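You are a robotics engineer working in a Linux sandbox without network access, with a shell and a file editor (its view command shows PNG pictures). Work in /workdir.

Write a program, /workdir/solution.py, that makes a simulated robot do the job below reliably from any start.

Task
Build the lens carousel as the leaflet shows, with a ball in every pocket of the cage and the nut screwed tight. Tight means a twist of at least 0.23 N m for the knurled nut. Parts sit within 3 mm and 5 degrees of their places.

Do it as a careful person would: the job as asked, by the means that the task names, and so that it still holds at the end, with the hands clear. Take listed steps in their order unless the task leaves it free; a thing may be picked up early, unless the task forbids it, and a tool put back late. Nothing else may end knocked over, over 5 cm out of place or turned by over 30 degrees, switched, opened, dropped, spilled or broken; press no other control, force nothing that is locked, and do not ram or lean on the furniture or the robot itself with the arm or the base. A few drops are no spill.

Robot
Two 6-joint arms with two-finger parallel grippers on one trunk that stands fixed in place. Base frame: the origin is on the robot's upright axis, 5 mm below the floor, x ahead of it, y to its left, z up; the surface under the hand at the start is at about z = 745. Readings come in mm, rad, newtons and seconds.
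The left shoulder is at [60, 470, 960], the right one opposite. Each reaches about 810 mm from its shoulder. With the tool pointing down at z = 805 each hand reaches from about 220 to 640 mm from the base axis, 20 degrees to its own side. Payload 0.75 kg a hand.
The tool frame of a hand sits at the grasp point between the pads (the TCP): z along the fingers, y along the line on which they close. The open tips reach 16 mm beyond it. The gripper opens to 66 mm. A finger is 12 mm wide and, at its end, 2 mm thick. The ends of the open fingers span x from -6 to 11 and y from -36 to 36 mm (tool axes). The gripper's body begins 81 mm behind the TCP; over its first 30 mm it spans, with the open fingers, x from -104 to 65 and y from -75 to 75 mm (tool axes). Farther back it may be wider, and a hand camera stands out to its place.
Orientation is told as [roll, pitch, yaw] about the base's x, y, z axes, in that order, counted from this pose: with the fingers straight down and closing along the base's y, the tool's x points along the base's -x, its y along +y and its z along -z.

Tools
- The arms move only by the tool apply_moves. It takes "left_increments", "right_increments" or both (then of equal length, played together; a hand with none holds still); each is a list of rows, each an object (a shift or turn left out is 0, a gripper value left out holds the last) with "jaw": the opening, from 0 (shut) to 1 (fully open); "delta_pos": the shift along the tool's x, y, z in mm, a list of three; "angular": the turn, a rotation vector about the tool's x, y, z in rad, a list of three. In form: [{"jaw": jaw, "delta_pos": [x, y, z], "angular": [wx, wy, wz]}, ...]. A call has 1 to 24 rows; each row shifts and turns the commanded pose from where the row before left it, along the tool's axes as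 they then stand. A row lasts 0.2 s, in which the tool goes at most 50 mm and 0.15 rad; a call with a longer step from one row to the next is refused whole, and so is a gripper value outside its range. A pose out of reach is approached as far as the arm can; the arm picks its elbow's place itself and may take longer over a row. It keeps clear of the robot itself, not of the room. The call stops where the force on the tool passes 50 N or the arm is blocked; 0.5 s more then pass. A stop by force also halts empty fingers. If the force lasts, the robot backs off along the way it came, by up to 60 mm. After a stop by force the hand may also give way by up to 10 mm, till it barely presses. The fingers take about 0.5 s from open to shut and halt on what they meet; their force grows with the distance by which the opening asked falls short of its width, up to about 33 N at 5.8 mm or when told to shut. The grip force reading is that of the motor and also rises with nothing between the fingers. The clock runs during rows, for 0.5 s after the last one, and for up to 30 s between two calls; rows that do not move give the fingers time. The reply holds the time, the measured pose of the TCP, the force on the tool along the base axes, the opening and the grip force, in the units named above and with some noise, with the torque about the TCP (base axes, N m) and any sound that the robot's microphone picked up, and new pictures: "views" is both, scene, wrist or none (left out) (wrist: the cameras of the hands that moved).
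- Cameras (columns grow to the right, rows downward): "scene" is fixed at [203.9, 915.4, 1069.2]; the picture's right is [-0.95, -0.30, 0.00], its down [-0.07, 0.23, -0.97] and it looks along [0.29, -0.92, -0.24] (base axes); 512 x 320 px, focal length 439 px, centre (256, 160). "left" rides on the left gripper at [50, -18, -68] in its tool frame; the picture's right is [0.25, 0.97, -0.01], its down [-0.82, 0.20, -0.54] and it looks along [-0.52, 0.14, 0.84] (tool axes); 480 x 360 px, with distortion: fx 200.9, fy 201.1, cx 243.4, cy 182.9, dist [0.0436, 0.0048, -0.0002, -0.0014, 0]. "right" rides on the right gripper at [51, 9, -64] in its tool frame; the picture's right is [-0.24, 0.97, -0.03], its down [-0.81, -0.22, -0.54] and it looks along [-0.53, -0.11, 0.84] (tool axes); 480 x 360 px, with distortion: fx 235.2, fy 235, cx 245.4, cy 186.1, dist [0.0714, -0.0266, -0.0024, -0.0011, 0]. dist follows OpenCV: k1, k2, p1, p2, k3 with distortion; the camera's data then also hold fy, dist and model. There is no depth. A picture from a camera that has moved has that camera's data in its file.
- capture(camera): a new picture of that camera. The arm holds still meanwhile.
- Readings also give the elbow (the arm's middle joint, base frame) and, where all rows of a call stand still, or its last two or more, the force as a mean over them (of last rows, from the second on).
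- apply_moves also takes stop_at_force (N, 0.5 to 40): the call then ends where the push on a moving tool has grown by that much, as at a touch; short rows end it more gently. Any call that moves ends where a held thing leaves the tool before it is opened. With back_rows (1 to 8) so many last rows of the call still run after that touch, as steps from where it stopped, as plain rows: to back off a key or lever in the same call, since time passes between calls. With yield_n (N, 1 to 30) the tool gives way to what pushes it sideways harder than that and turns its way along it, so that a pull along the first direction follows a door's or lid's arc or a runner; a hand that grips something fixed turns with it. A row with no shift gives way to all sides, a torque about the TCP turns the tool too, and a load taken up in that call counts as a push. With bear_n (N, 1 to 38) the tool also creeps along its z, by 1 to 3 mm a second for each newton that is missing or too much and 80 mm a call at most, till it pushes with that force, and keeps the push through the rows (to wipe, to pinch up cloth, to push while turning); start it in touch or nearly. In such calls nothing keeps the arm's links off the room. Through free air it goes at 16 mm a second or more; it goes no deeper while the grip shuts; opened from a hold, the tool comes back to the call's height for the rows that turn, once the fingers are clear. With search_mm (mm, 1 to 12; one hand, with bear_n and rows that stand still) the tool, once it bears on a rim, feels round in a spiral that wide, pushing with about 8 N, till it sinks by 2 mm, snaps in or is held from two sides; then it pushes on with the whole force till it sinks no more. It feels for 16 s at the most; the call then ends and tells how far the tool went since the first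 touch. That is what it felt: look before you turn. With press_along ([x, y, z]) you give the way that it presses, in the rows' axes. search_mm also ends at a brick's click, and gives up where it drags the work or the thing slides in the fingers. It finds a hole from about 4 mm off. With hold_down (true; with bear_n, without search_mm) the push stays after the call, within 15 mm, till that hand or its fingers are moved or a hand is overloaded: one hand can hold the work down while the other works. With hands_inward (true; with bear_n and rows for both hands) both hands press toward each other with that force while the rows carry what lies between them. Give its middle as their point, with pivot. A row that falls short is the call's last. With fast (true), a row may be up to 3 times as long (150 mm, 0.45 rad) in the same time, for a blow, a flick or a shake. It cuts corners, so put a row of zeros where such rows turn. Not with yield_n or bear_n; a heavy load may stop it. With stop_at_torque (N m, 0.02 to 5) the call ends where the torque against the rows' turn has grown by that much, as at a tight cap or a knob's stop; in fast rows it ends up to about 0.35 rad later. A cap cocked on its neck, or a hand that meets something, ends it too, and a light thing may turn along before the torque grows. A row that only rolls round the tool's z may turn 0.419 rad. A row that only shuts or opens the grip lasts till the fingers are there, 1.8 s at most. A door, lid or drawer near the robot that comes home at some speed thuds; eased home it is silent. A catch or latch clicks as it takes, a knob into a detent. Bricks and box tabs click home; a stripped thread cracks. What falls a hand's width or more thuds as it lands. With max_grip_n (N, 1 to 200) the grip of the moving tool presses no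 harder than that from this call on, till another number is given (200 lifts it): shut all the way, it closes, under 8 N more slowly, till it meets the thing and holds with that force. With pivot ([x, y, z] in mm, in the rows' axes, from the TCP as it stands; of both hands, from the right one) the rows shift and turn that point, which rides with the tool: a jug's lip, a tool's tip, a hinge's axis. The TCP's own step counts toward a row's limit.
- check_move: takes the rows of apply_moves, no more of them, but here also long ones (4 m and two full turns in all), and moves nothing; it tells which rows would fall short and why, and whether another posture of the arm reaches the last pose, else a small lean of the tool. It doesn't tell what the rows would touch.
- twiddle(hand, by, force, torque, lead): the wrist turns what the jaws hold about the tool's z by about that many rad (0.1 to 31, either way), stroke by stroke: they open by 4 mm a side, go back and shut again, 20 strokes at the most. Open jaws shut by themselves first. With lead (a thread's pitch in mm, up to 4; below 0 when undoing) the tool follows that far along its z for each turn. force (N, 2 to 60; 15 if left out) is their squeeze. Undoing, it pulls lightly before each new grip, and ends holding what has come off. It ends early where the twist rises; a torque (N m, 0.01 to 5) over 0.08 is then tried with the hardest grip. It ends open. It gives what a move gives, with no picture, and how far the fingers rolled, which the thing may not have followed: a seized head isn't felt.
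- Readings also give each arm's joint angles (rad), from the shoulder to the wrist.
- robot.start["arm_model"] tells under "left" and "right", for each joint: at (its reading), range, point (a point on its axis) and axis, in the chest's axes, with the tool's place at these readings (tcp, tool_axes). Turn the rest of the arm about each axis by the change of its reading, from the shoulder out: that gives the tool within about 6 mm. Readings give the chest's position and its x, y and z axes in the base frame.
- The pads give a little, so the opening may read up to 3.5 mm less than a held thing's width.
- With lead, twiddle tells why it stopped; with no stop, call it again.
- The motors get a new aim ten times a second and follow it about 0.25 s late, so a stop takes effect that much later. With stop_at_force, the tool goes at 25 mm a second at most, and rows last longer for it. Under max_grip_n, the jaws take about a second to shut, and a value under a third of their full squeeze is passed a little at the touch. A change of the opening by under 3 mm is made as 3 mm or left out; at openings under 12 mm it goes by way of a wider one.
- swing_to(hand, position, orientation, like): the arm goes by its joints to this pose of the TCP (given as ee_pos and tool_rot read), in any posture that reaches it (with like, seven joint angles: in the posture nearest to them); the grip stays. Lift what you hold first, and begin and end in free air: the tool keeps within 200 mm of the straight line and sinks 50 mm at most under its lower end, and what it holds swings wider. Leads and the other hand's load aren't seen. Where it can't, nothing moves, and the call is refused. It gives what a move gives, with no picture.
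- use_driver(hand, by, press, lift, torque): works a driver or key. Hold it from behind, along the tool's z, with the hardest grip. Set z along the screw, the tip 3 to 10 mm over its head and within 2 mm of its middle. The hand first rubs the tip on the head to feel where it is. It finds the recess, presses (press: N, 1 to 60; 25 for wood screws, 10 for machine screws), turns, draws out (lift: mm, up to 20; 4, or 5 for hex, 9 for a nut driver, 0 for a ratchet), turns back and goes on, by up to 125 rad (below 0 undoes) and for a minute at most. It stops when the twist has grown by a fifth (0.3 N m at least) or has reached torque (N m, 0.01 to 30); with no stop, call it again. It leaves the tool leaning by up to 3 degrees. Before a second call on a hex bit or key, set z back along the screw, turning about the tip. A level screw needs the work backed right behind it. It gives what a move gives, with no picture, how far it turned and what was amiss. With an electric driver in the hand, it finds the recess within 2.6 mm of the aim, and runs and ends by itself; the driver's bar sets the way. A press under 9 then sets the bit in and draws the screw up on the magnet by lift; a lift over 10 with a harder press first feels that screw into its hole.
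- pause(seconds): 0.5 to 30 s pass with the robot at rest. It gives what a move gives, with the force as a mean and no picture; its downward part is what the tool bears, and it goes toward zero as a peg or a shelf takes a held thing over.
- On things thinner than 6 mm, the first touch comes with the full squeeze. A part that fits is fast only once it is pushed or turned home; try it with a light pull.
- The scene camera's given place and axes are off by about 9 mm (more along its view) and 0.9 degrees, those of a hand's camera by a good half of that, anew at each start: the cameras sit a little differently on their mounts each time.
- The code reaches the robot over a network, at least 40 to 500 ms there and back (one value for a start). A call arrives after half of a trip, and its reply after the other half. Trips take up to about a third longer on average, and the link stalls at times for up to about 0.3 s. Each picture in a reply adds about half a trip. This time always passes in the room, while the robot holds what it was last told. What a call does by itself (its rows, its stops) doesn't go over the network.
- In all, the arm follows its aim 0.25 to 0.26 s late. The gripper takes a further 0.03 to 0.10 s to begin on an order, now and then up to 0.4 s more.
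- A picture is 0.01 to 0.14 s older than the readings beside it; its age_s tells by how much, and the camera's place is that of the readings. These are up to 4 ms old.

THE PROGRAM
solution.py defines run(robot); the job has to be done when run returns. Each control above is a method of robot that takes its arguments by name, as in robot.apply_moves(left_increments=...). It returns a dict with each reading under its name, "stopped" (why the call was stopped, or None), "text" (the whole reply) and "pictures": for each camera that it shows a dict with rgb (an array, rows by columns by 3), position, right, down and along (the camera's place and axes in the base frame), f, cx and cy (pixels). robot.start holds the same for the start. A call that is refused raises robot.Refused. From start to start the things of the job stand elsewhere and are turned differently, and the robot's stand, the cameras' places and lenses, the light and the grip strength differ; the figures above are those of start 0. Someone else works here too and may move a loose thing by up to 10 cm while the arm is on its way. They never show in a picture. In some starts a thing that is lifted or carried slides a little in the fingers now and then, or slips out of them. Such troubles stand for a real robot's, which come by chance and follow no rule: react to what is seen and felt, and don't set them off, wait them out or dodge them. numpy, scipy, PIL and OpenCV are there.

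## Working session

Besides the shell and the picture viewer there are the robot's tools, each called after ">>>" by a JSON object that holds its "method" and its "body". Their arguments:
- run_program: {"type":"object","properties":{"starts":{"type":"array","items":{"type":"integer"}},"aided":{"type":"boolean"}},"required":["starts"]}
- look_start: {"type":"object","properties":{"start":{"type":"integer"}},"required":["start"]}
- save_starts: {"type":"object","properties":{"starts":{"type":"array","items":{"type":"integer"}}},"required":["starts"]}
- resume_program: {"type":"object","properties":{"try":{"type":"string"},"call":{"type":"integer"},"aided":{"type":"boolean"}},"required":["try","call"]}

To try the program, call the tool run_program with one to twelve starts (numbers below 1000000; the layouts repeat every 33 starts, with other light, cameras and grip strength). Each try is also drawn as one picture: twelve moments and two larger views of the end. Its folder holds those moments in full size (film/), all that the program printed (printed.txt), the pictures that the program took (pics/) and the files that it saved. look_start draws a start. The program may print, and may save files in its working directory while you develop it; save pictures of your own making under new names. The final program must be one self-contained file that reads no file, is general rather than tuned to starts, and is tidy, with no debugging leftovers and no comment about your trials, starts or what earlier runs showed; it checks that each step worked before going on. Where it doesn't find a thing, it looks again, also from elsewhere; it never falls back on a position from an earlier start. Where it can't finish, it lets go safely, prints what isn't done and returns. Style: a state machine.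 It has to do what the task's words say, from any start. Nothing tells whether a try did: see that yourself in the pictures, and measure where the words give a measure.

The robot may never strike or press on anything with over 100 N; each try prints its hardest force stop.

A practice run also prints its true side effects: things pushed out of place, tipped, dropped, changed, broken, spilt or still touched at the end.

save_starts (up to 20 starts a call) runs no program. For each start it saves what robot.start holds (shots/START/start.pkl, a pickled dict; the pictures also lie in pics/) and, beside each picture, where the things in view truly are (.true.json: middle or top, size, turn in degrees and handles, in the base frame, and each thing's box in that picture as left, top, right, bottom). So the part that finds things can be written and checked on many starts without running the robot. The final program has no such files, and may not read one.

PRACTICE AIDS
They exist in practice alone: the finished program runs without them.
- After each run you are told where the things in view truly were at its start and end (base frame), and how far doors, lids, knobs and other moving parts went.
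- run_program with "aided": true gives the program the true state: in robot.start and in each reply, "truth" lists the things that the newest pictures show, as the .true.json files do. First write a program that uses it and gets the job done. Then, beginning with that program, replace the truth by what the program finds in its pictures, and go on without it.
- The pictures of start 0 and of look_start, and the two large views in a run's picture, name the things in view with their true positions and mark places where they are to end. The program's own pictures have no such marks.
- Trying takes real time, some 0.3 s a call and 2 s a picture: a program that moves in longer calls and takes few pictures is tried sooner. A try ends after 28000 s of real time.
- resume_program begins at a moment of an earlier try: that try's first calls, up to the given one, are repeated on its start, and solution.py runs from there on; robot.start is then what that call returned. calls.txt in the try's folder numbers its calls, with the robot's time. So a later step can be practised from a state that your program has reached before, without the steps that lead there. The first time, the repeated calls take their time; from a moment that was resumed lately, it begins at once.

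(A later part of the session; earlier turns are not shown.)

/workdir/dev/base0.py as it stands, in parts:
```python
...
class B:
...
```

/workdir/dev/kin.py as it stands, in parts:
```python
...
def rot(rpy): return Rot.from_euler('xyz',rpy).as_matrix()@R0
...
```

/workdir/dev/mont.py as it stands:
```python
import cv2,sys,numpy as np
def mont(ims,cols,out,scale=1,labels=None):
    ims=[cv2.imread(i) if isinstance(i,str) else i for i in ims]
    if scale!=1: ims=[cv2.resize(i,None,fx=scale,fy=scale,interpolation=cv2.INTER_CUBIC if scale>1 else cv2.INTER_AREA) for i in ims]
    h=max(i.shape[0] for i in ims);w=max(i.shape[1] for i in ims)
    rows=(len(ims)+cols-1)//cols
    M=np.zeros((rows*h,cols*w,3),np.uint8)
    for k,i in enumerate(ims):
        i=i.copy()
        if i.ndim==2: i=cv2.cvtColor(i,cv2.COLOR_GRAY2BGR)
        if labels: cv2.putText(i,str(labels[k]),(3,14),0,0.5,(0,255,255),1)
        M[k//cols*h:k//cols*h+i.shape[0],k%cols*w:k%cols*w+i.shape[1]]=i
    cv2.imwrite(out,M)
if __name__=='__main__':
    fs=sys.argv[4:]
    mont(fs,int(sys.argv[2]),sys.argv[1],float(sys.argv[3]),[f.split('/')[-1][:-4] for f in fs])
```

View /workdir/tmp/a.png

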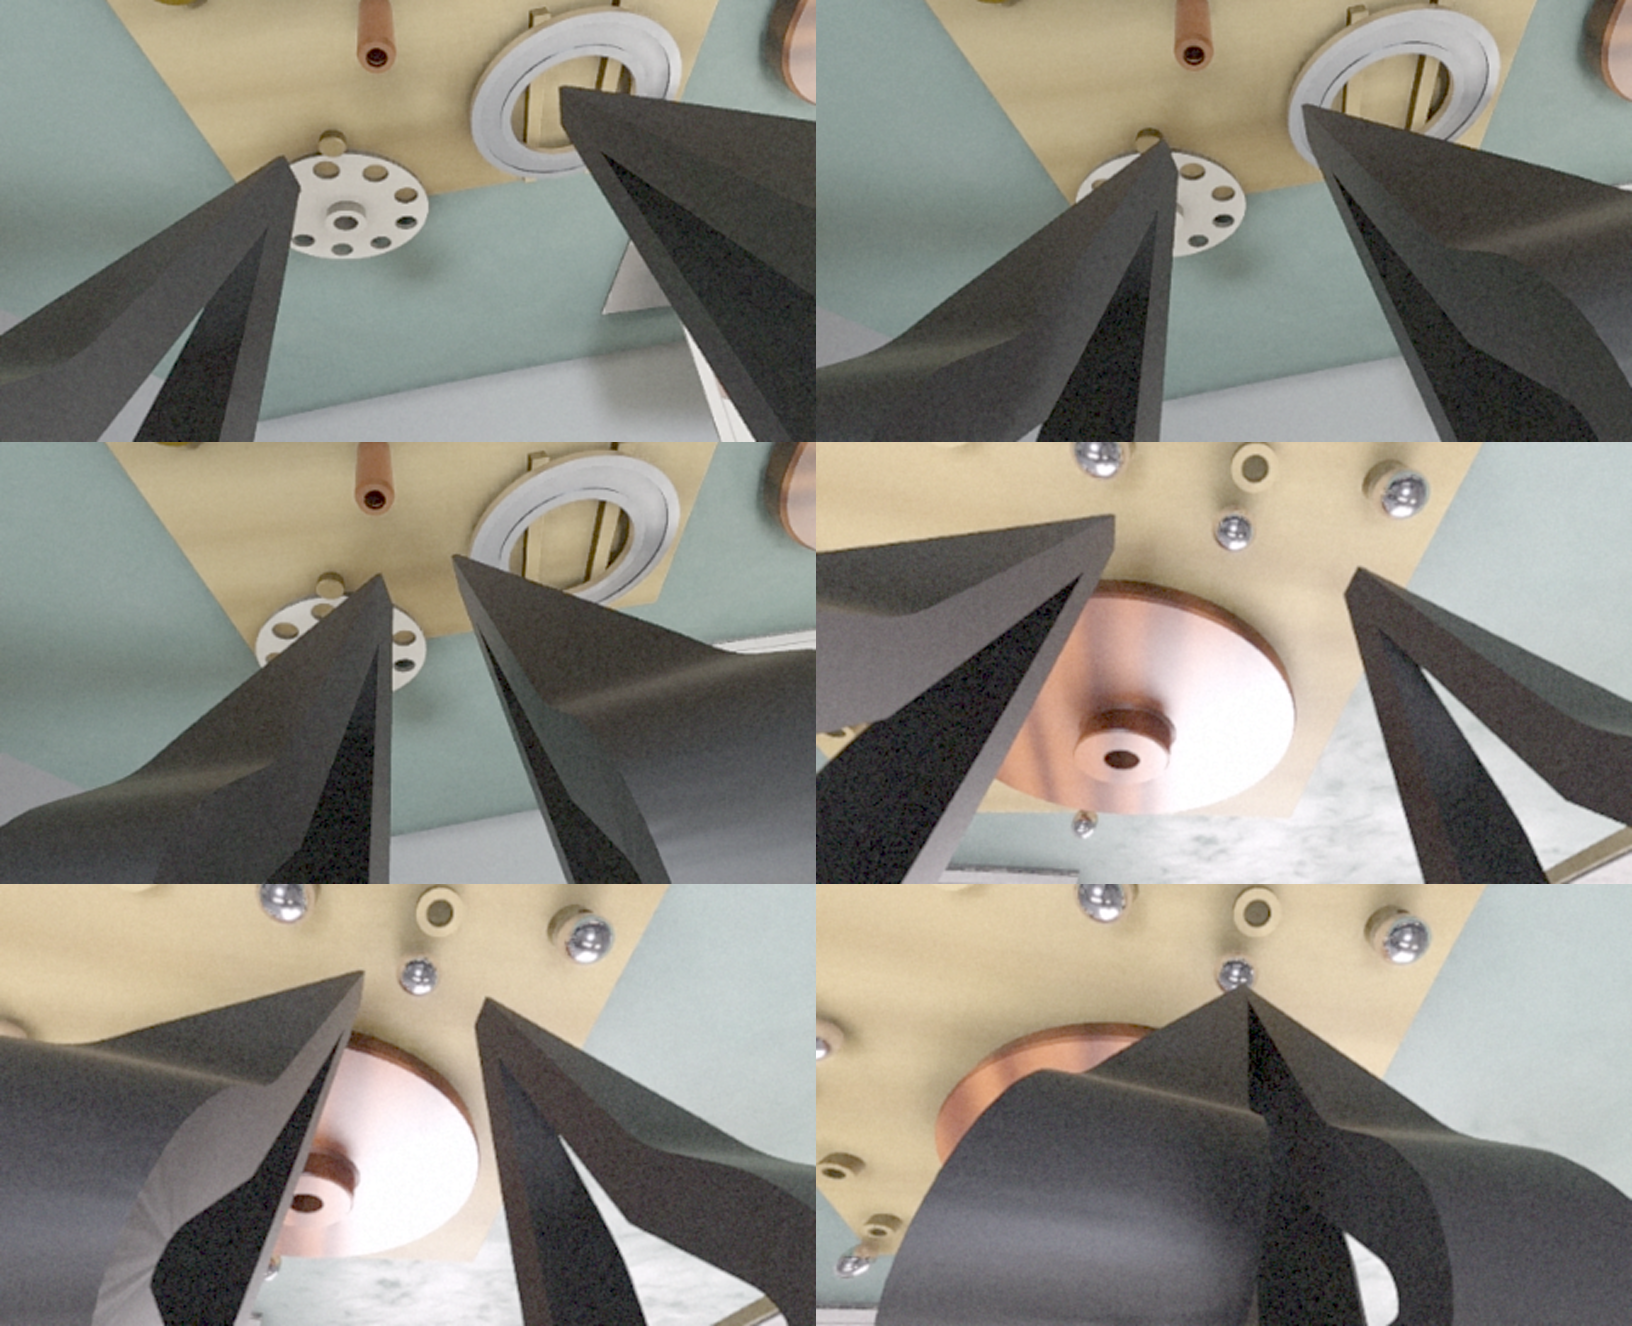

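```bash
cd /workdir; cat > dev/v0.py <<'E'
import numpy as np, cv2, pickle
from kin import *
from scipy.ndimage import map_coordinates
class View:
    def __init__(s,pic):
        s.rgb=pic['rgb']; s.f=np.array([pic['f'],pic.get('fy',pic['f'])]); s.c=np.array([pic['cx'],pic['cy']]); s.dist=np.array(pic.get('dist',np.zeros(5)),float)
        s.R=Rot.from_matrix(np.array([pic['right'],pic['down'],pic['along']]).T).as_matrix(); s.p=np.array(pic['position'],float)
        s.L=cv2.GaussianBlur(np.log(s.rgb.astype(np.float32)+25),(0,0),.7)
        s.lin=cv2.GaussianBlur(s.rgb.astype(np.float32),(0,0),.7)
    def project(s,X):
        z=np.maximum(X[...,2],1.); x=X[...,0]/z;y=X[...,1]/z; r=np.minimum(x*x+y*y,2.6); k1,k2,p1,p2,k3=s.dist
        g=1+r*(k1+r*(k2+r*k3))
        return np.stack([x*g+2*p1*x*y+p2*(r+2*x*x),y*g+p1*(r+2*y*y)+2*p2*x*y],-1)*s.f+s.c
    def rays(s,px):
        K=np.array([[s.f[0],0,s.c[0]],[0,s.f[1],s.c[1]],[0,0,1]])
        u=cv2.undistortPoints(np.array(px,float).reshape(-1,1,2),K,s.dist).reshape(-1,2)
        return np.c_[u,np.ones(len(u))]
def sample(im,px):
    sh=px.shape[:-1]; p=px.reshape(-1,sh[-1],2).astype(np.float32)
    return cv2.remap(im,p,None,cv2.INTER_LINEAR,borderMode=cv2.BORDER_REPLICATE).reshape(sh+im.shape[2:])
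E
python3 - <<'E'
import sys;sys.path.insert(0,'/workdir/dev')
from v0 import *
np.set_printoptions(precision=2,suppress=True,linewidth=200)
for s in range(0,33,2):
    st=pickle.load(open(f'shots/{s}/start.pkl','rb')); l=''
    for h in('left','right'):
        v=View(st['pictures'][h]); p=np.array(st[h+'_ee_pos']);R=rot(st[h+'_tool_rot'])
        l+=f"{(R.T@(v.p-p)).round()} {R.T@v.R[:,2]} f{v.f[0]:.0f} w{st[h+'_grip_width']} | "
    print(s,l)
st=pickle.load(open(f'shots/0/start.pkl','rb'))
for h,pts in(('right',[(285,156),(300,187),(560,87),(562,125)]),('left',[(1114-816,515-442),(1114-816,545-442),(1358-816,567-442),(1344-816,594-442)])):
    v=View(st['pictures'][h]); p=np.array(st[h+'_ee_pos']);R=rot(st[h+'_tool_rot']); c=R.T@(v.p-p)
    d=v.rays(np.array(pts)/1.7+[0,100])@(R.T@v.R).T
    print(h,c+d*((16-c[2])/d[:,2:]))
E
```

```text
0 [ 50. -17. -67.] [-0.52  0.14  0.84] f201 w65.9 | [ 51.   9. -64.] [-0.53 -0.11  0.84] f235 w65.9 | 
2 [ 45. -12. -63.] [-0.61  0.09  0.79] f235 w66.0 | [ 48.  11. -65.] [-0.52 -0.15  0.84] f240 w66.0 | 
4 [ 52.  -8. -66.] [-0.52  0.16  0.84] f219 w66.0 | [ 50.  19. -65.] [-0.57 -0.16  0.81] f234 w66.0 | 
6 [ 46. -12. -63.] [-0.59  0.15  0.79] f212 w66.0 | [ 52.   7. -64.] [-0.65 -0.14  0.75] f228 w66.0 | 
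8 [ 43. -16. -63.] [-0.55  0.12  0.83] f202 w65.9 | [ 54.  20. -67.] [-0.63 -0.2   0.75] f246 w65.9 | 
10 [ 48. -17. -68.] [-0.51  0.18  0.84] f241 w66.0 | [ 55.  11. -67.] [-0.63 -0.1   0.77] f200 w66.0 | 
12 [ 47. -19. -65.] [-0.62  0.16  0.77] f216 w66.1 | [ 47.   9. -64.] [-0.58 -0.09  0.81] f247 w66.1 | 
14 [ 53. -12. -64.] [-0.5   0.17  0.85] f220 w66.0 | [ 52.   7. -67.] [-0.64 -0.12  0.76] f228 w66.0 | 
16 [ 51. -11. -65.] [-0.58  0.12  0.8 ] f248 w66.1 | [ 50.  15. -69.] [-0.6  -0.14  0.79] f227 w66.1 | 
18 [ 55. -11. -66.] [-0.6   0.17  0.78] f237 w65.9 | [ 52.  15. -64.] [-0.53 -0.07  0.84] f246 w65.9 | 
20 [ 54. -15. -67.] [-0.55  0.1   0.83] f203 w65.9 | [ 46.  16. -66.] [-0.6  -0.09  0.79] f196 w65.9 | 
22 [ 50. -16. -68.] [-0.53  0.13  0.84] f231 w66.0 | [ 50.   7. -66.] [-0.63 -0.15  0.76] f209 w66.0 | 
24 [ 52. -11. -64.] [-0.52  0.12  0.85] f233 w65.9 | [ 52.  13. -68.] [-0.64 -0.15  0.76] f208 w65.9 | 
26 [ 48.  -9. -66.] [-0.58  0.14  0.8 ] f218 w65.9 | [ 59.  12. -69.] [-0.5  -0.18  0.85] f237 w65.9 | 
28 [ 54. -18. -69.] [-0.53  0.09  0.84] f253 w66.0 | [ 45.  18. -68.] [-0.57 -0.09  0.82] f249 w66.0 | 
30 [ 47.  -7. -63.] [-0.52  0.11  0.85] f243 w65.9 | [ 49.  19. -68.] [-0.61 -0.23  0.76] f218 w65.9 | 
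32 [ 54. -11. -68.] [-0.54  0.11  0.84] f233 w66.1 | [ 48.  10. -67.] [-0.64 -0.13  0.76] f223 w66.1 | 
right [[  6.75 -32.23  16.  ]
 [ -2.87 -32.57  16.  ]
 [  7.83  32.54  16.  ]
 [ -1.99  32.47  16.  ]]
left [[ 11.27 -37.2   16.  ]
 [  2.7  -36.68  16.  ]
 [ 12.12  29.96  16.  ]
 [  2.67  30.03  16.  ]]
```

```bash
cd /workdir; cat > dev/fing.py <<'E'
import sys;sys.path.insert(0,'/workdir/dev')
from v0 import *
from scipy.optimize import least_squares
from mont import mont
np.set_printoptions(precision=2,suppress=True,linewidth=200)
def outline(m,w):
    P=[];T=[];S=[]
    for i,sg in enumerate((-1,1)):
        xa,ta,xb,xc,tc,xd=m[i*6:i*6+6]
        A=np.array([xa,sg*(w/2+ta),16]);A2=np.array([xa,sg*w/2,16]);B=np.array([xb,sg*w/2,16]);C=np.array([xc,sg*(w/2+tc),-20]);D=np.array([xd,sg*w/2,-20])
        for a,b,t in((C,A,np.linspace(0,.95,20)),(A2,B,np.linspace(.2,.8,8)),(B,D,np.linspace(.05,1,20))):
            P.append(a+np.outer(t,b-a));T.append(np.tile((b-a)/np.linalg.norm(b-a),(len(t),1))*sg)
    return np.vstack(P),np.vstack(T)
def proj(d,x,P): return d['v'].project((P-d['c']-x[:3])@(rv(x[3:]/100)@d['R']))
def nrm(d,x,P,T):
    u=proj(d,x,P);t=proj(d,x,P+T*.1)-u;t/=np.linalg.norm(t,axis=1)[:,None]
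    return u,np.c_[-t[:,1],t[:,0]]
def edges(d,x,m,k):
    P,T=outline(m,d['w']);u,n=nrm(d,x,P,T)
    o=np.arange(-k,k+.01,.25); pr=sample(d['g'],u[:,None]+n[:,None]*(o[:,None]+.7))-sample(d['g'],u[:,None]+n[:,None]*(o[:,None]-.7))
    j=pr.argmax(1); wt=np.clip(pr.max(1)/15,0,1)*(j>0)*(j<len(o)-1)*(u[:,0]>3)*(u[:,0]<476)*(u[:,1]<356)
    W=np.clip(pr-.7*pr.max(1)[:,None],0,None)+1e-9
    return u+n*((W*o).sum(1)/W.sum(1))[:,None],n,wt
def mk(pic,st,h):
    v=View(pic); p=np.array(st[h+'_ee_pos']);R=rot(st[h+'_tool_rot'])
    return dict(v=v,c=R.T@(v.p-p),R=R.T@v.R,w=st[h+'_grip_width'],g=v.lin.mean(2),l=v.L.mean(2))
if __name__=='__main__':
  m=np.array([4.6,1.5,-4.6,13,10,-13]*2,float)
  D=[]
  for s in range(33):
    st=pickle.load(open(f'shots/{s}/start.pkl','rb'))
    for h in('left','right'):
        d=mk(st['pictures'][h],st,h)
        P,T=outline(m,d['w']);u,n=nrm(d,np.zeros(6),P,T)
        G=np.stack(np.meshgrid(*[np.arange(-12,12.1,1)]*3),-1).reshape(-1,3)
        U=d['v'].project((P[None]-d['c']-G[:,None])@d['R'])
        sc=(np.clip(sample(d['l'],U+2*n)-sample(d['l'],U-2*n),-.3,.4)*(P[:,2]>4)).sum(1)
        d['x']=np.r_[G[sc.argmax()],0,0,0]; d['k']=len(D); D.append(d)
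  X=np.array([d['x'] for d in D])
  L=pickle.load(open('runs/004_start0/log.pkl','rb'))
  for i,(n,k,o) in enumerate(L):
    if n=='capture' and k['camera']!='scene':
        h=k['camera'];r=[a[2] for a in L[:i] if a[0]!='capture'][-1]
        if 10<r[h+'_grip_width']<50: d=mk(o['pictures'][h],r,h);d['k']=int(h=='right');D.append(d)
  for it,k in enumerate((12,12,8,5,3,2,2)):
    E=[edges(d,X[d['k']],m,k) for d in D]
    def res(z):
        m=z[:12];X=z[12:].reshape(-1,6)
        return [((proj(d,X[d['k']],outline(m,d['w'])[0])-e)*n).sum(1)*w for d,(e,n,w) in zip(D,E)]
    z=np.r_[m,X.ravel()]
    for _ in range(3):
        r=res(z);r0=np.concatenate(r);J=np.zeros((len(r0),len(z)));N=len(r[0])
        for j in range(12):
            e=z.copy();e[j]+=.01;J[:,j]=(np.concatenate(res(e))-r0)/.01
        for j in range(6):
            e=z.copy();e[12+j::6]+=.01;g=(np.concatenate(res(e))-r0)/.01
            for i,d in enumerate(D): J[i*N:i*N+N,12+6*d['k']+j]=g[i*N:i*N+N]
        w=1/(1+(r0/(k/5))**2)/(k/5)**2; pr=np.r_[np.zeros(12),np.tile([1/9]*3+[1/.4]*3,66)]
        z-=np.linalg.solve(J.T@(J*w[:,None])+np.diag(pr+1e-3),J.T@(w*r0)+pr*z)
    m=z[:12];X=z[12:].reshape(-1,6)
    print(m,np.median(abs(r0)),X.mean(0),X.std(0))
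  print(np.array([np.sqrt((a**2).mean()) for a in r]))
  print(abs(X).max(0),X[:2])
  print('in cam',np.array([d['R'].T@X[d['k'],:3] for d in D[:66]]).std(0))
  pickle.dump((m,X),open('tmp/fing.pkl','wb'))
E
python3 dev/fing.py
```

```text
[ 8.39  0.22 -2.04 16.41 12.99 -8.81  8.69 -0.4  -1.87 16.58 12.74 -8.42] 0.3099332640975794 [-0.    0.47 -0.46 -0.02 -0.01 -0.02] [3.48 2.73 4.63 0.59 0.21 0.34]
[ 8.62 -0.54 -2.03 16.23 14.04 -8.7   8.99 -1.52 -1.85 16.49 13.56 -8.29] 0.3187847818864491 [-0.    0.49 -0.42 -0.03 -0.01 -0.02] [3.44 2.74 4.57 0.63 0.2  0.36]
[ 8.79 -1.07 -1.94 16.61 13.08 -8.6   9.04 -1.8  -1.88 16.8  12.69 -8.29] 0.26097321753950065 [-0.    0.47 -0.51 -0.05 -0.01 -0.  ] [3.41 2.77 4.68 0.91 0.33 0.41]
[ 8.88 -1.39 -1.89 17.13 11.67 -8.46  9.08 -2.03 -1.91 17.2  11.48 -8.32] 0.2028702121431241 [-0.    0.44 -0.65 -0.1  -0.01  0.02] [3.38 2.78 4.78 1.29 0.53 0.48]
[ 8.8  -1.3  -1.94 17.48 10.66 -8.38  8.96 -1.89 -1.98 17.52 10.47 -8.36] 0.14950636174413395 [-0.    0.41 -0.79 -0.13 -0.02  0.04] [3.33 2.82 4.86 1.72 0.79 0.55]
[ 8.67 -1.07 -2.02 17.65 10.07 -8.32  8.79 -1.62 -2.06 17.62  9.99 -8.41] 0.12183682195773697 [-0.    0.39 -0.91 -0.16 -0.02  0.05] [3.29 2.87 4.9  2.03 0.95 0.64]
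[ 8.66 -1.09 -2.04 17.68  9.95 -8.31  8.78 -1.63 -2.07 17.69  9.8  -8.39] 0.12011939377485698 [-0.    0.39 -0.94 -0.15 -0.03  0.04] [3.29 2.88 4.9  2.09 0.98 0.65]
[0.42 0.46 0.14 0.26 0.29 0.39 0.35 0.32 0.19 0.4  0.22 0.39 0.23 0.26 0.4  0.4  0.37 0.51 0.26 0.41 0.33 0.38 0.31 0.29 0.3  0.23 0.46 0.53 0.22 0.29 0.39 0.38 0.21 0.42 0.4  0.46 0.3  0.44 0.33
 0.43 0.27 0.36 0.24 0.3  0.4  0.21 0.26 0.18 0.25 0.31 0.42 0.3  0.27 0.41 0.29 0.38 0.41 0.41 0.28 0.33 0.23 0.45 0.32 0.3  0.39 0.36 0.48 0.56 0.52 0.59]
[ 8.    7.34 12.48  3.64  2.87  2.62] [[-4.54  4.1   0.27  0.99 -0.46 -0.61]
 [-0.67 -0.15 -3.97 -2.41  1.57  2.62]]
in cam [2.85 2.37 5.4 ]
```

```bash
cd /workdir; cat > tmp/t.py <<'E'
import sys;sys.path.insert(0,'/workdir/dev')
from fing import *
m,X=pickle.load(open('tmp/fing.pkl','rb'))
R=[];ims=[]
for s in range(33):
    st=pickle.load(open(f'shots/{s}/start.pkl','rb'))
    for i,h in enumerate(('left','right')):
        d=mk(st['pictures'][h],st,h);x=X[2*s+i]
        e,n,w=edges(d,x,m,3);u=proj(d,x,outline(m,d['w'])[0]);R.append(np.where(w>.5,((u-e)*n).sum(1),np.nan))
        if s in(3,10):
          for c in (u[24],u[72]):
            c=c.astype(int);o=c-[35,20];im=(255*(d['v'].rgb[o[1]:o[1]+70,o[0]:o[0]+70,::-1]/255)**.6).astype(np.uint8)
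            im=cv2.resize(im,None,fx=6,fy=6,interpolation=cv2.INTER_CUBIC)
            for a in u: cv2.circle(im,tuple(((a-o+.5)*6).astype(int)),1,(0,0,255),-1)
            ims.append(im)
print(np.nanmedian(R[::2],0));print(np.nanmedian(R[1::2],0))
print(X[::2].mean(0),X[1::2].mean(0),X[::2].std(0),X[1::2].std(0))
mont(ims,4,'tmp/a.png')
E
python3 tmp/t.py
```

```text
[ 0.05  0.11  0.08  0.06  0.08  0.07  0.01  0.03 -0.04 -0.02 -0.01  0.   -0.04 -0.1  -0.07 -0.05 -0.08 -0.03  0.28  0.9   0.13  0.02 -0.04 -0.   -0.14 -0.11 -0.12 -0.1  -0.44 -0.39 -0.33 -0.32 -0.21
 -0.15 -0.1  -0.08  0.02  0.06  0.14  0.27  0.36  0.31  0.58  0.56  0.71  0.87  0.86  0.98 -0.03 -0.05 -0.06 -0.05 -0.03 -0.03 -0.03 -0.03 -0.02 -0.03 -0.01 -0.04 -0.05 -0.03 -0.03 -0.04 -0.    0.02
  0.15  0.72  0.04  0.02 -0.    0.03  0.06  0.05  0.04  0.02  0.08  0.05  0.11  0.04  0.06  0.05  0.05  0.02  0.05  0.    0.   -0.04 -0.08 -0.06 -0.1  -0.07 -0.14 -0.17 -0.13 -0.2 ]
[-0.07 -0.06 -0.02 -0.06 -0.01 -0.03 -0.06 -0.05 -0.04  0.02  0.   -0.04 -0.01 -0.03 -0.01  0.   -0.01 -0.01  0.    0.47 -0.02 -0.03 -0.04  0.01  0.03  0.01  0.03  0.04  0.16  0.15  0.11  0.1   0.08
  0.01 -0.03  0.04  0.02  0.01 -0.02 -0.04 -0.05 -0.07 -0.1  -0.07 -0.07 -0.12 -0.11 -0.15  0.17  0.16  0.12  0.04  0.05  0.01  0.04 -0.    0.   -0.02  0.04 -0.   -0.06 -0.08 -0.1  -0.06 -0.09  0.01
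  0.62  1.31 -0.02 -0.04 -0.05 -0.09 -0.1  -0.13 -0.17 -0.14 -0.57 -0.4  -0.37 -0.32 -0.26 -0.16 -0.09  0.01  0.07  0.11  0.17  0.25  0.32  0.52  0.61  0.74  0.73  0.98  1.05  1.23]
[ 0.2   1.81 -0.19  1.74  0.01  0.16] [-0.21 -1.02 -1.69 -2.04 -0.06 -0.08] [3.58 2.4  3.87 1.04 0.79 0.67] [2.97 2.61 5.66 0.75 1.13 0.62]
```

View /workdir/tmp/a.png

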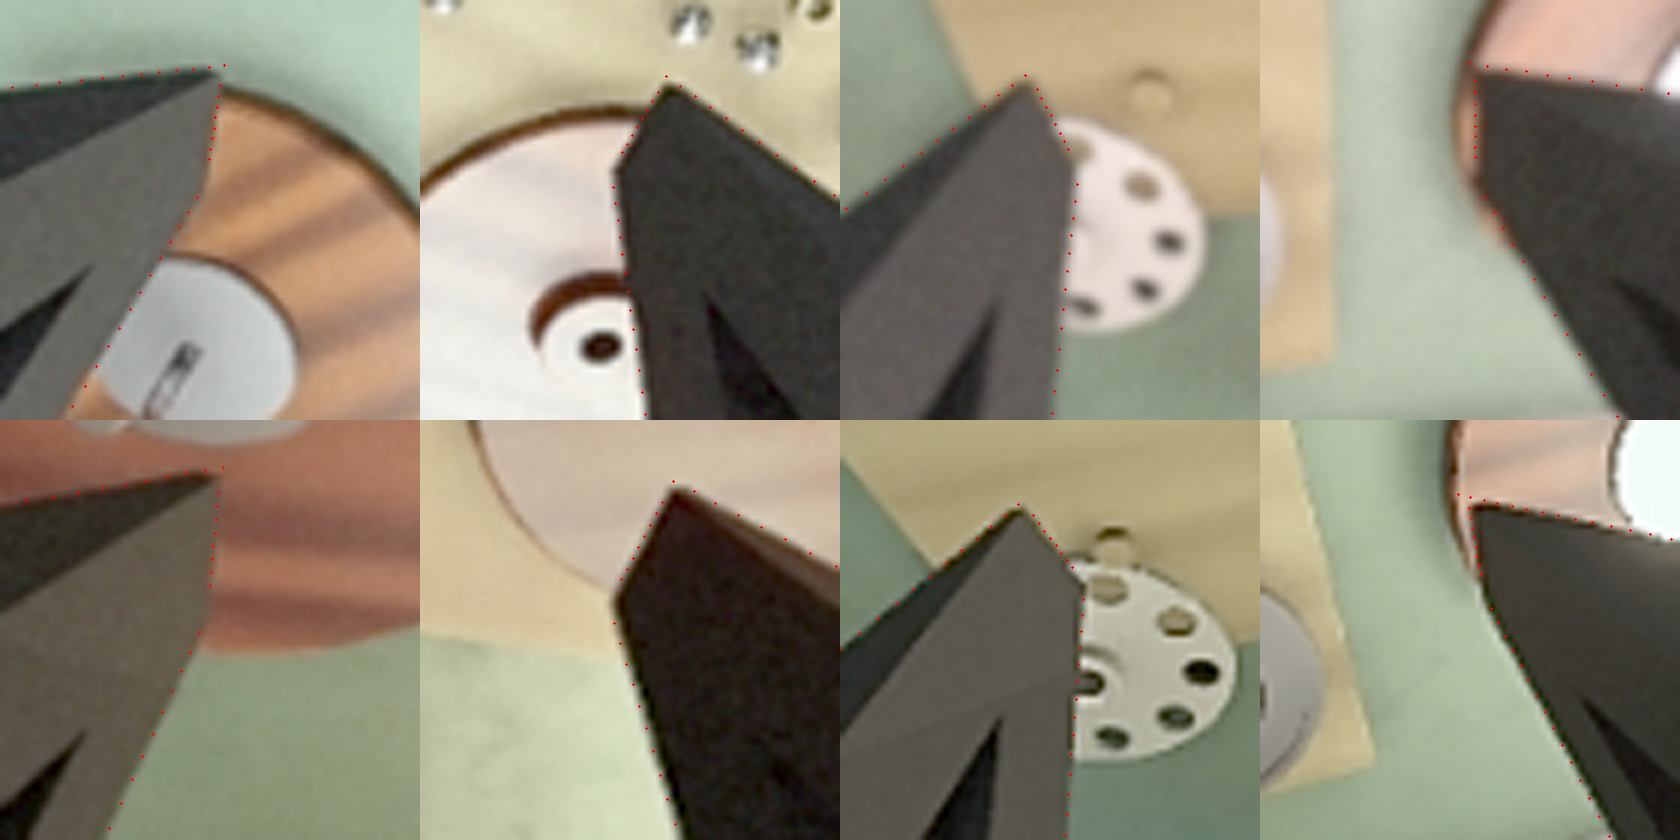

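```bash
cd /workdir; python3 - <<'E'
s=open('dev/fing.py').read()
s=s.replace("xa,ta,xb,xc,tc,xd=m[i*6:i*6+6]","xa,ta,xb,xc,tc,xd,y0,yd=m[:8]+np.r_[m[8]*sg,0,m[9]*sg,m[10]*sg,0,m[11]*sg,0,0]")
s=s.replace("A2=np.array([xa,sg*w/2,16]);B=np.array([xb,sg*w/2,16])","A2=np.array([xa,sg*(w/2+y0),16]);B=np.array([xb,sg*(w/2+y0),16])").replace("D=np.array([xd,sg*w/2,-20])","D=np.array([xd,sg*(w/2+yd),-20])")
s=s.replace("[4.6,1.5,-4.6,13,10,-13]*2","[7,1,-2,17,10,-8,0,1,0,0,0,0]").replace("np.linspace(0,.95,20)","np.linspace(0,.92,20)").replace("(12,12,8,5,3,2,2)","(12,12,8,5,3,2,2,1.5,1.5)")
s=s.replace("  print(abs(X)","  print(X[::2].mean(0),X[1::2].mean(0))\n  print(abs(X)")
open('dev/fing.py','w').write(s)
E
python3 dev/fing.py | tail -9
```

```text
[  7.63   2.14  -2.07  14.9   17.79 -15.1   -0.03   3.56  -0.     0.02   0.02   0.08] 0.07399125625405142 [ 0.    0.56 -0.22 -0.03 -0.01  0.04] [3.68 3.   4.97 0.49 0.52 0.73]
[  7.64   2.16  -2.04  14.9   17.82 -15.13  -0.04   3.57  -0.01   0.01   0.     0.06] 0.07175811100139282 [ 0.    0.57 -0.17 -0.03 -0.01  0.06] [3.68 3.04 4.97 0.53 0.54 0.78]
[  7.63   2.16  -2.05  14.9   17.82 -15.12  -0.04   3.57  -0.01   0.01   0.01   0.06] 0.07108732656096373 [ 0.    0.57 -0.18 -0.03 -0.01  0.06] [3.68 3.04 4.97 0.53 0.55 0.79]
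[0.19 0.24 0.08 0.12 0.09 0.14 0.16 0.19 0.11 0.09 0.11 0.08 0.1  0.18 0.12 0.1  0.1  0.14 0.11 0.23 0.09 0.12 0.1  0.18 0.09 0.13 0.32 0.2  0.11 0.19 0.11 0.09 0.18 0.13 0.18 0.15 0.08 0.18 0.17
 0.12 0.14 0.18 0.11 0.11 0.14 0.13 0.14 0.14 0.25 0.17 0.3  0.09 0.2  0.16 0.13 0.14 0.17 0.11 0.13 0.16 0.17 0.16 0.11 0.14 0.11 0.14 0.21 0.29 0.27 0.41]
[ 0.2   0.02  0.63 -0.2  -0.   -0.01] [-0.2   1.12 -0.98  0.14 -0.01  0.12]
[ 9.01  7.77 13.9   1.22  1.81  3.15] [[-3.6   3.59  1.4  -0.75 -1.04  1.33]
 [ 0.87  0.76 -1.9  -0.37  0.18  1.23]]
in cam [3.12 2.82 5.45]
```

```bash
cd /workdir
cat > dev/ba.py <<'E'
import sys;sys.path.insert(0,'/workdir/dev')
from fing import *
SH=dict(bR=85,bh=14,oR=33,oh=18,sr=4,sh=83.5,rR=56,rr=34,rh=6,uR=8,ur=4.8,uh=43.5,cR=58,ch=3,cHR=13,cr=8.8,cH=13,dR=56,dh=3,dHR=13,dr=8.8,dH=11.5,pR=85,ph=13,pHR=22,pr=8.8,pH=25.4,wR=14,wr=4.8,wh=3,nR=16,nr=4,nh=16)
def tubes(n,S):
    return {'base':[(S['bR'],0,0,S['bh']),(S['oR'],0,S['bh'],S['oh']),(S['sr'],0,S['oh'],S['sh'])],'race':[(S['rR'],S['rr'],0,S['rh'])],'bush':[(S['uR'],S['ur'],0,S['uh'])],
    'cage':[(S['cR'],S['cr'],0,S['ch']),(S['cHR'],S['cr'],S['ch'],S['cH'])],'disc':[(S['dR'],S['dr'],0,S['dh']),(S['dHR'],S['dr'],S['dh'],S['dH'])],
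    'platter':[(S['pR'],S['pr'],0,S['ph']),(S['pHR'],S['pr'],S['ph'],S['pH'])],'washer':[(S['wR'],S['wr'],0,S['wh'])],'nut':[(S['nR'],S['nr'],0,S['nh'])]}[n]
def model(n,S,eye):
    P=[];T=[];tb=tubes(n,S);t0=tubes(n,SH)
    for i,(R,r,z0,z1) in enumerate(tb):
        for rad,z,r0 in [(R,z0,t0[i][0]),(R,z1,t0[i][0])]+([(r,z1,t0[i][1])] if r and i==len(tb)-1 else []):
            a=np.linspace(0,2*np.pi,int(16+r0*.8),endpoint=False)
            P.append(np.c_[rad*np.cos(a),rad*np.sin(a),a*0+z]);T.append(np.c_[-np.sin(a),np.cos(a),a*0])
        if t0[i][3]-t0[i][2]>15:
            for sg in(-1,1):
                a=np.arctan2(eye[1],eye[0])+sg*np.arccos(min(1,R/np.hypot(*eye[:2])));z=np.linspace(z0,z1,14)[1:-1]
                P.append(np.c_[z*0+R*np.cos(a),z*0+R*np.sin(a),z]);T.append(np.tile([0,0,1.],(len(z),1)))
    return np.vstack(P),np.vstack(T)
def hidden(P,eye,tb):
    d=eye-P;out=np.zeros(len(P),bool)
    for R,r,z0,z1 in tb:
        t0=np.clip((z0+.1-P[:,2])/d[:,2],0,1);t1=np.clip((z1-.1-P[:,2])/d[:,2],0,1)
        tm=np.clip(-(P[:,:2]*d[:,:2]).sum(1)/(d[:,:2]**2).sum(1),t0,t1)
        rad=lambda t:np.hypot(*(P[:,:2]+t[:,None]*d[:,:2]).T)
        out|=(t1>t0)&(rad(tm)<R-.1)&(np.maximum(rad(t0),rad(t1))>r+.1)
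    return out
def fmask(d,x):
    M=np.zeros((360,480),np.uint8)
    for sg in(-1,1):
        V=np.array([(7.6,2.2,16),(7.6,0,16),(-2,0,16),(-2,2,16),(15,18,-20),(15,3.5,-20),(-15,3.5,-20),(-15,18,-20),(-29,7,-58),(24,32,-45),(24,6,-45)],float);V[:,1]=sg*(V[:,1]+d['w']/2)
        cv2.fillConvexPoly(M,cv2.convexHull(proj(d,x,V).astype(np.int32)),1)
    M=cv2.dilate(M,np.ones((11,11)));M[:3]=M[-3:]=1;M[:,:3]=M[:,-3:]=1
    return M
CH=np.array([[1/3,1/3,1/3],[1.4,-1.4,0],[.8,.8,-1.6]],np.float32)
def load(s,run):
    m,X=pickle.load(open('tmp/fing.pkl','rb'));L=pickle.load(open(f'runs/{run}_start{s}/log.pkl','rb'));D=[];O={}
    for i,(n,k,o) in enumerate(L):
        if n=='capture':
            for t in o['truth']:
                nm=t['name'].split()[-1]
                if nm!='ball':O[nm]=np.r_[t['centre'][:2],t['foot_top_z'][0]]
                if nm=='base':sc=t['size'][0]/170
            h=k['camera'];r=L[i-1][2];d=mk(o['pictures'][h],r,h);x=X[2*s+(h=='right')]
            d.update(h=h,mask=fmask(d,x),cc=d['c']+x[:3],RR=rv(x[3:]/100)@d['R'],p=np.array(r[h+'_ee_pos']),T=rot(r[h+'_tool_rot']),q=np.array(r[h+'_joint angles'])[J6],F=d['v'].L@CH.T,e=np.zeros(6),wr=np.r_[r[h+'_force'],r[h+'_ft_torque']]);D.append(d)
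    return D,O,sc
def cam(d,e):
    T=rv(e[3:]/100)@d['T'];return d['p']+e[:3]+T@d['cc'],T@d['RR']
def world(d,O,sc,S,eye,vis=False):
    M=[model(n,S,(eye-p)/sc) for n,p in O.items()];P=np.vstack([m[0]*sc+p for m,p in zip(M,O.values())])
    if not vis: return P
    ok=np.ones(len(P),bool)
    for n,p in O.items(): ok&=~hidden((P-p)/sc,(eye-p)/sc,tubes(n,S))
    return P,np.vstack([m[1] for m in M]),ok
def match(d,O,sc,S,k):
    c,R=cam(d,d['e']);P,T,ok=world(d,O,sc,S,c,True);v=d['v'];u=v.project((P-c)@R);t=v.project((P+.1*T-c)@R)-u;t/=np.linalg.norm(t,axis=1)[:,None]+1e-9;n=np.c_[-t[:,1],t[:,0]]
    ok&=(sample(d['mask'],u[None])[0]==0)&(((P-c)@R)[:,2]>30)
    u,n,t=u[ok],n[ok],t[ok];d.update(ok=ok,u=u,n=n,eye=c,P=P[ok])
    if k==0 or not len(u): d.update(ed=u,wt=np.zeros(len(u)));return
    o=np.arange(-k,k+.01,.25);U=u[:,None]+n[:,None]*o[:,None]
    g=np.linalg.norm(sum(sample(d['F'],U+.7*n[:,None]+a*t[:,None])-sample(d['F'],U-.7*n[:,None]+a*t[:,None]) for a in(-1.5,0,1.5))/3,axis=2)
    pk=g*np.c_[np.zeros(len(g)),(g[:,1:-1]>=g[:,:-2])&(g[:,1:-1]>=g[:,2:]),np.zeros(len(g))]
    j=(pk*np.exp(-(o/k)**2)).argmax(1);d.update(ed=u+n*o[j][:,None],wt=np.clip(pk[np.arange(len(g)),j]/.12,0,1)**2)
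def resid(d,e,P):
    c,R=cam(d,e);return ((d['v'].project((P-c)@R)-d['ed'])*d['n']).sum(1)
if __name__=='__main__':
  for s in map(int,sys.argv[1:]):
    D,O,sc=load(s,'005');S=dict(SH)
    for d in D:
        match(d,O,sc,S,0)
    D=[d for d in D if len(d['u'])>150]
    for d in D:
        c,R=cam(d,d['e']);G=np.stack(np.meshgrid(np.arange(-14,14.1,.8),np.arange(-14,14.1,.8),np.arange(-8,8.1,2)),-1).reshape(-1,3)@R.T
        U=d['v'].project(np.einsum('ni,gij->gnj',d['P'][::2]-c,rv(G/100)@R));n=d['n'][::2]
        g=G[(np.minimum(np.linalg.norm(sample(d['F'],U+2*n)-sample(d['F'],U-2*n),axis=2),.4)*(sample(d['mask'],U)==0)).sum(1).argmax()]
        a=d['T']@d['cc'];d['e']=np.r_[a-rv(g/100)@a,g]
    keys=[k for k in S if k not in('bR',)];names=list(O);O0=dict(O)
    for it,k in enumerate((10,8,6,5,4,3,3,3,2.5,2,2,2,2)):
        ng=len(keys)+3*len(names);N=ng+6*len(D);H=np.zeros((N,N));b=np.zeros(N);rr=[]
        for i,d in enumerate(D):
            match(d,O,sc,S,k);r=resid(d,d['e'],d['P']);J=np.zeros((len(r),N));rr.append(r)
            if it>3:
              for j,key in enumerate(keys):J[:,j]=(resid(d,d['e'],world(d,O,sc,{**S,key:S[key]+.01},d['eye'])[d['ok']])-r)/.01
              for j,n in enumerate(names):
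                for a in range(3):J[:,len(keys)+3*j+a]=(resid(d,d['e'],world(d,{**O,n:O[n]+.01*np.eye(3)[a]},sc,S,d['eye'])[d['ok']])-r)/.01
            for a in range(6):J[:,ng+6*i+a]=(resid(d,d['e']+.01*np.eye(6)[a],d['P'])-r)/.01
            w=d['wt']/(1+(r/(k/4))**2);H+=J.T@(J*w[:,None]);b+=J.T@(w*r)
        z=np.r_[[S[k]-SH[k] for k in keys],np.ravel([O[n]-O0[n] for n in names]),np.ravel([d['e'] for d in D])];pr=np.r_[[.1]*len(keys),[30]*(3*len(names)),[.003]*(6*len(D))]
        dz=-np.linalg.solve(H+np.diag(pr),b+pr*z);sd=np.sqrt(np.diag(np.linalg.inv(H+np.diag(pr))))
        for j,key in enumerate(keys):S[key]+=dz[j]
        for j,n in enumerate(names):O[n]=O[n]+dz[len(keys)+3*j:][:3]
        for i,d in enumerate(D):d['e']=d['e']+dz[ng+6*i:][:6];d['sd']=sd[ng+6*i:][:6];d['res']=np.median(abs(rr[i]))
    print(s,sc,np.median(abs(np.concatenate(rr))),' '.join(f'{k}={v:.1f}' for k,v in S.items()))
    ims=[]
    for d in D:
        im=cv2.resize(d['v'].rgb[:,:,::-1],None,fx=2,fy=2,interpolation=cv2.INTER_CUBIC)
        for a in d['u']:cv2.circle(im,tuple(np.round(a*2+.5).astype(int)),1,(255,0,255),-1)
        ims.append(im)
    mont([ims[i] for i in(2,8,17,30)],2,f'tmp/ba{s}.png',.8)
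    pickle.dump([{k:d[k] for k in('h','q','p','T','e','sd','res','wr')} for d in D],open(f'tmp/ba{s}.pkl','wb'))
E
export OMP_NUM_THREADS=1; time (python3 dev/ba.py 1 3 & python3 dev/ba.py 4; wait); python3 -c "
import pickle,numpy as np
np.set_printoptions(precision=1,suppress=True,linewidth=200)
for d in pickle.load(open('tmp/ba3.pkl','rb')): print(d['h'][0],d['q'],d['e'][:3],d['e'][3:],d['T'].T@d['e'][3:],'sd %.1f'%d['sd'][:3].max(),'%.2f'%d['res'])"
```

```text
1 1.076470588235294 0.24999999418109523 bR=85.0 bh=13.4 oR=32.4 oh=20.9 sr=3.6 sh=81.7 rR=55.9 rr=33.5 rh=3.6 uR=7.5 ur=4.1 uh=41.7 cR=58.1 ch=2.4 cHR=13.9 cr=8.2 cH=10.6 dR=56.3 dh=0.0 dHR=13.6 dr=8.3 dH=9.6 pR=83.7 ph=11.0 pHR=22.2 pr=7.2 pH=24.8 wR=13.8 wr=4.7 wh=2.2 nR=16.0 nr=4.0 nh=16.0
4 0.9823529411764705 0.24999999477595086 bR=85.0 bh=13.2 oR=32.4 oh=20.9 sr=3.6 sh=81.4 rR=56.2 rr=33.5 rh=3.5 uR=7.6 ur=3.9 uh=40.7 cR=58.5 ch=0.3 cHR=14.0 cr=8.1 cH=8.9 dR=56.1 dh=-0.0 dHR=13.8 dr=8.3 dH=9.0 pR=84.4 ph=10.3 pHR=21.6 pr=7.6 pH=24.0 wR=13.9 wr=4.6 wh=-0.2 nR=15.9 nr=3.9 nh=12.4Traceback (most recent call last):
  File "/workdir/dev/ba.py", line 98, in <module>
    mont([ims[i] for i in(2,8,17,30)],2,f'tmp/ba{s}.png',.8)
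          ~~~^^^
IndexError: list index out of range

real	0m38.380s
user	1m2.477s
sys	0m2.174s
Traceback (most recent call last):
  File "<string>", line 4, in <module>
    for d in pickle.load(open('tmp/ba3.pkl','rb')): print(d['h'][0],d['q'],d['e'][:3],d['e'][3:],d['T'].T@d['e'][3:],'sd %.1f'%d['sd'][:3].max(),'%.2f'%d['res'])
                         ~~~~^^^^^^^^^^^^^^^^^^^^
FileNotFoundError: [Errno 2] No such file or directory: 'tmp/ba3.pkl'
```

View /workdir/tmp/ba3.png

```text
The path /workdir/tmp/ba3.png does not exist. Please provide a valid path.
```

```bash
cd /workdir; export OMP_NUM_THREADS=1; sed -i 's/for i in(2,8,17,30)/for i in(2,8,17,-3)/' dev/ba.py; python3 dev/ba.py 3;  python3 -c "
import pickle,numpy as np
np.set_printoptions(precision=1,suppress=True,linewidth=200)
for d in pickle.load(open('tmp/ba1.pkl','rb')): print(d['h'][0],d['q'],d['e'][:3],d['e'][3:],d['T'].T@d['e'][3:],'sd %.1f'%d['sd'][:3].max(),'%.2f'%d['res'])"
```

```text
3 1.0529411764705883 0.24999999480382024 bR=85.0 bh=12.6 oR=32.8 oh=19.8 sr=3.4 sh=80.8 rR=56.1 rr=33.0 rh=4.1 uR=7.4 ur=3.1 uh=40.7 cR=58.7 ch=0.7 cHR=13.9 cr=7.2 cH=9.1 dR=55.9 dh=-0.2 dHR=13.6 dr=8.2 dH=9.1 pR=84.1 ph=11.2 pHR=21.2 pr=8.0 pH=24.5 wR=13.6 wr=4.5 wh=-0.1 nR=15.3 nr=3.4 nh=12.5Traceback (most recent call last):
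  File "<string>", line 4, in <module>
    for d in pickle.load(open('tmp/ba1.pkl','rb')): print(d['h'][0],d['q'],d['e'][:3],d['e'][3:],d['T'].T@d['e'][3:],'sd %.1f'%d['sd'][:3].max(),'%.2f'%d['res'])
                         ~~~~^^^^^^^^^^^^^^^^^^^^
FileNotFoundError: [Errno 2] No such file or directory: 'tmp/ba1.pkl'
```

View /workdir/tmp/ba1.png

```text
The path /workdir/tmp/ba1.png does not exist. Please provide a valid path.
```

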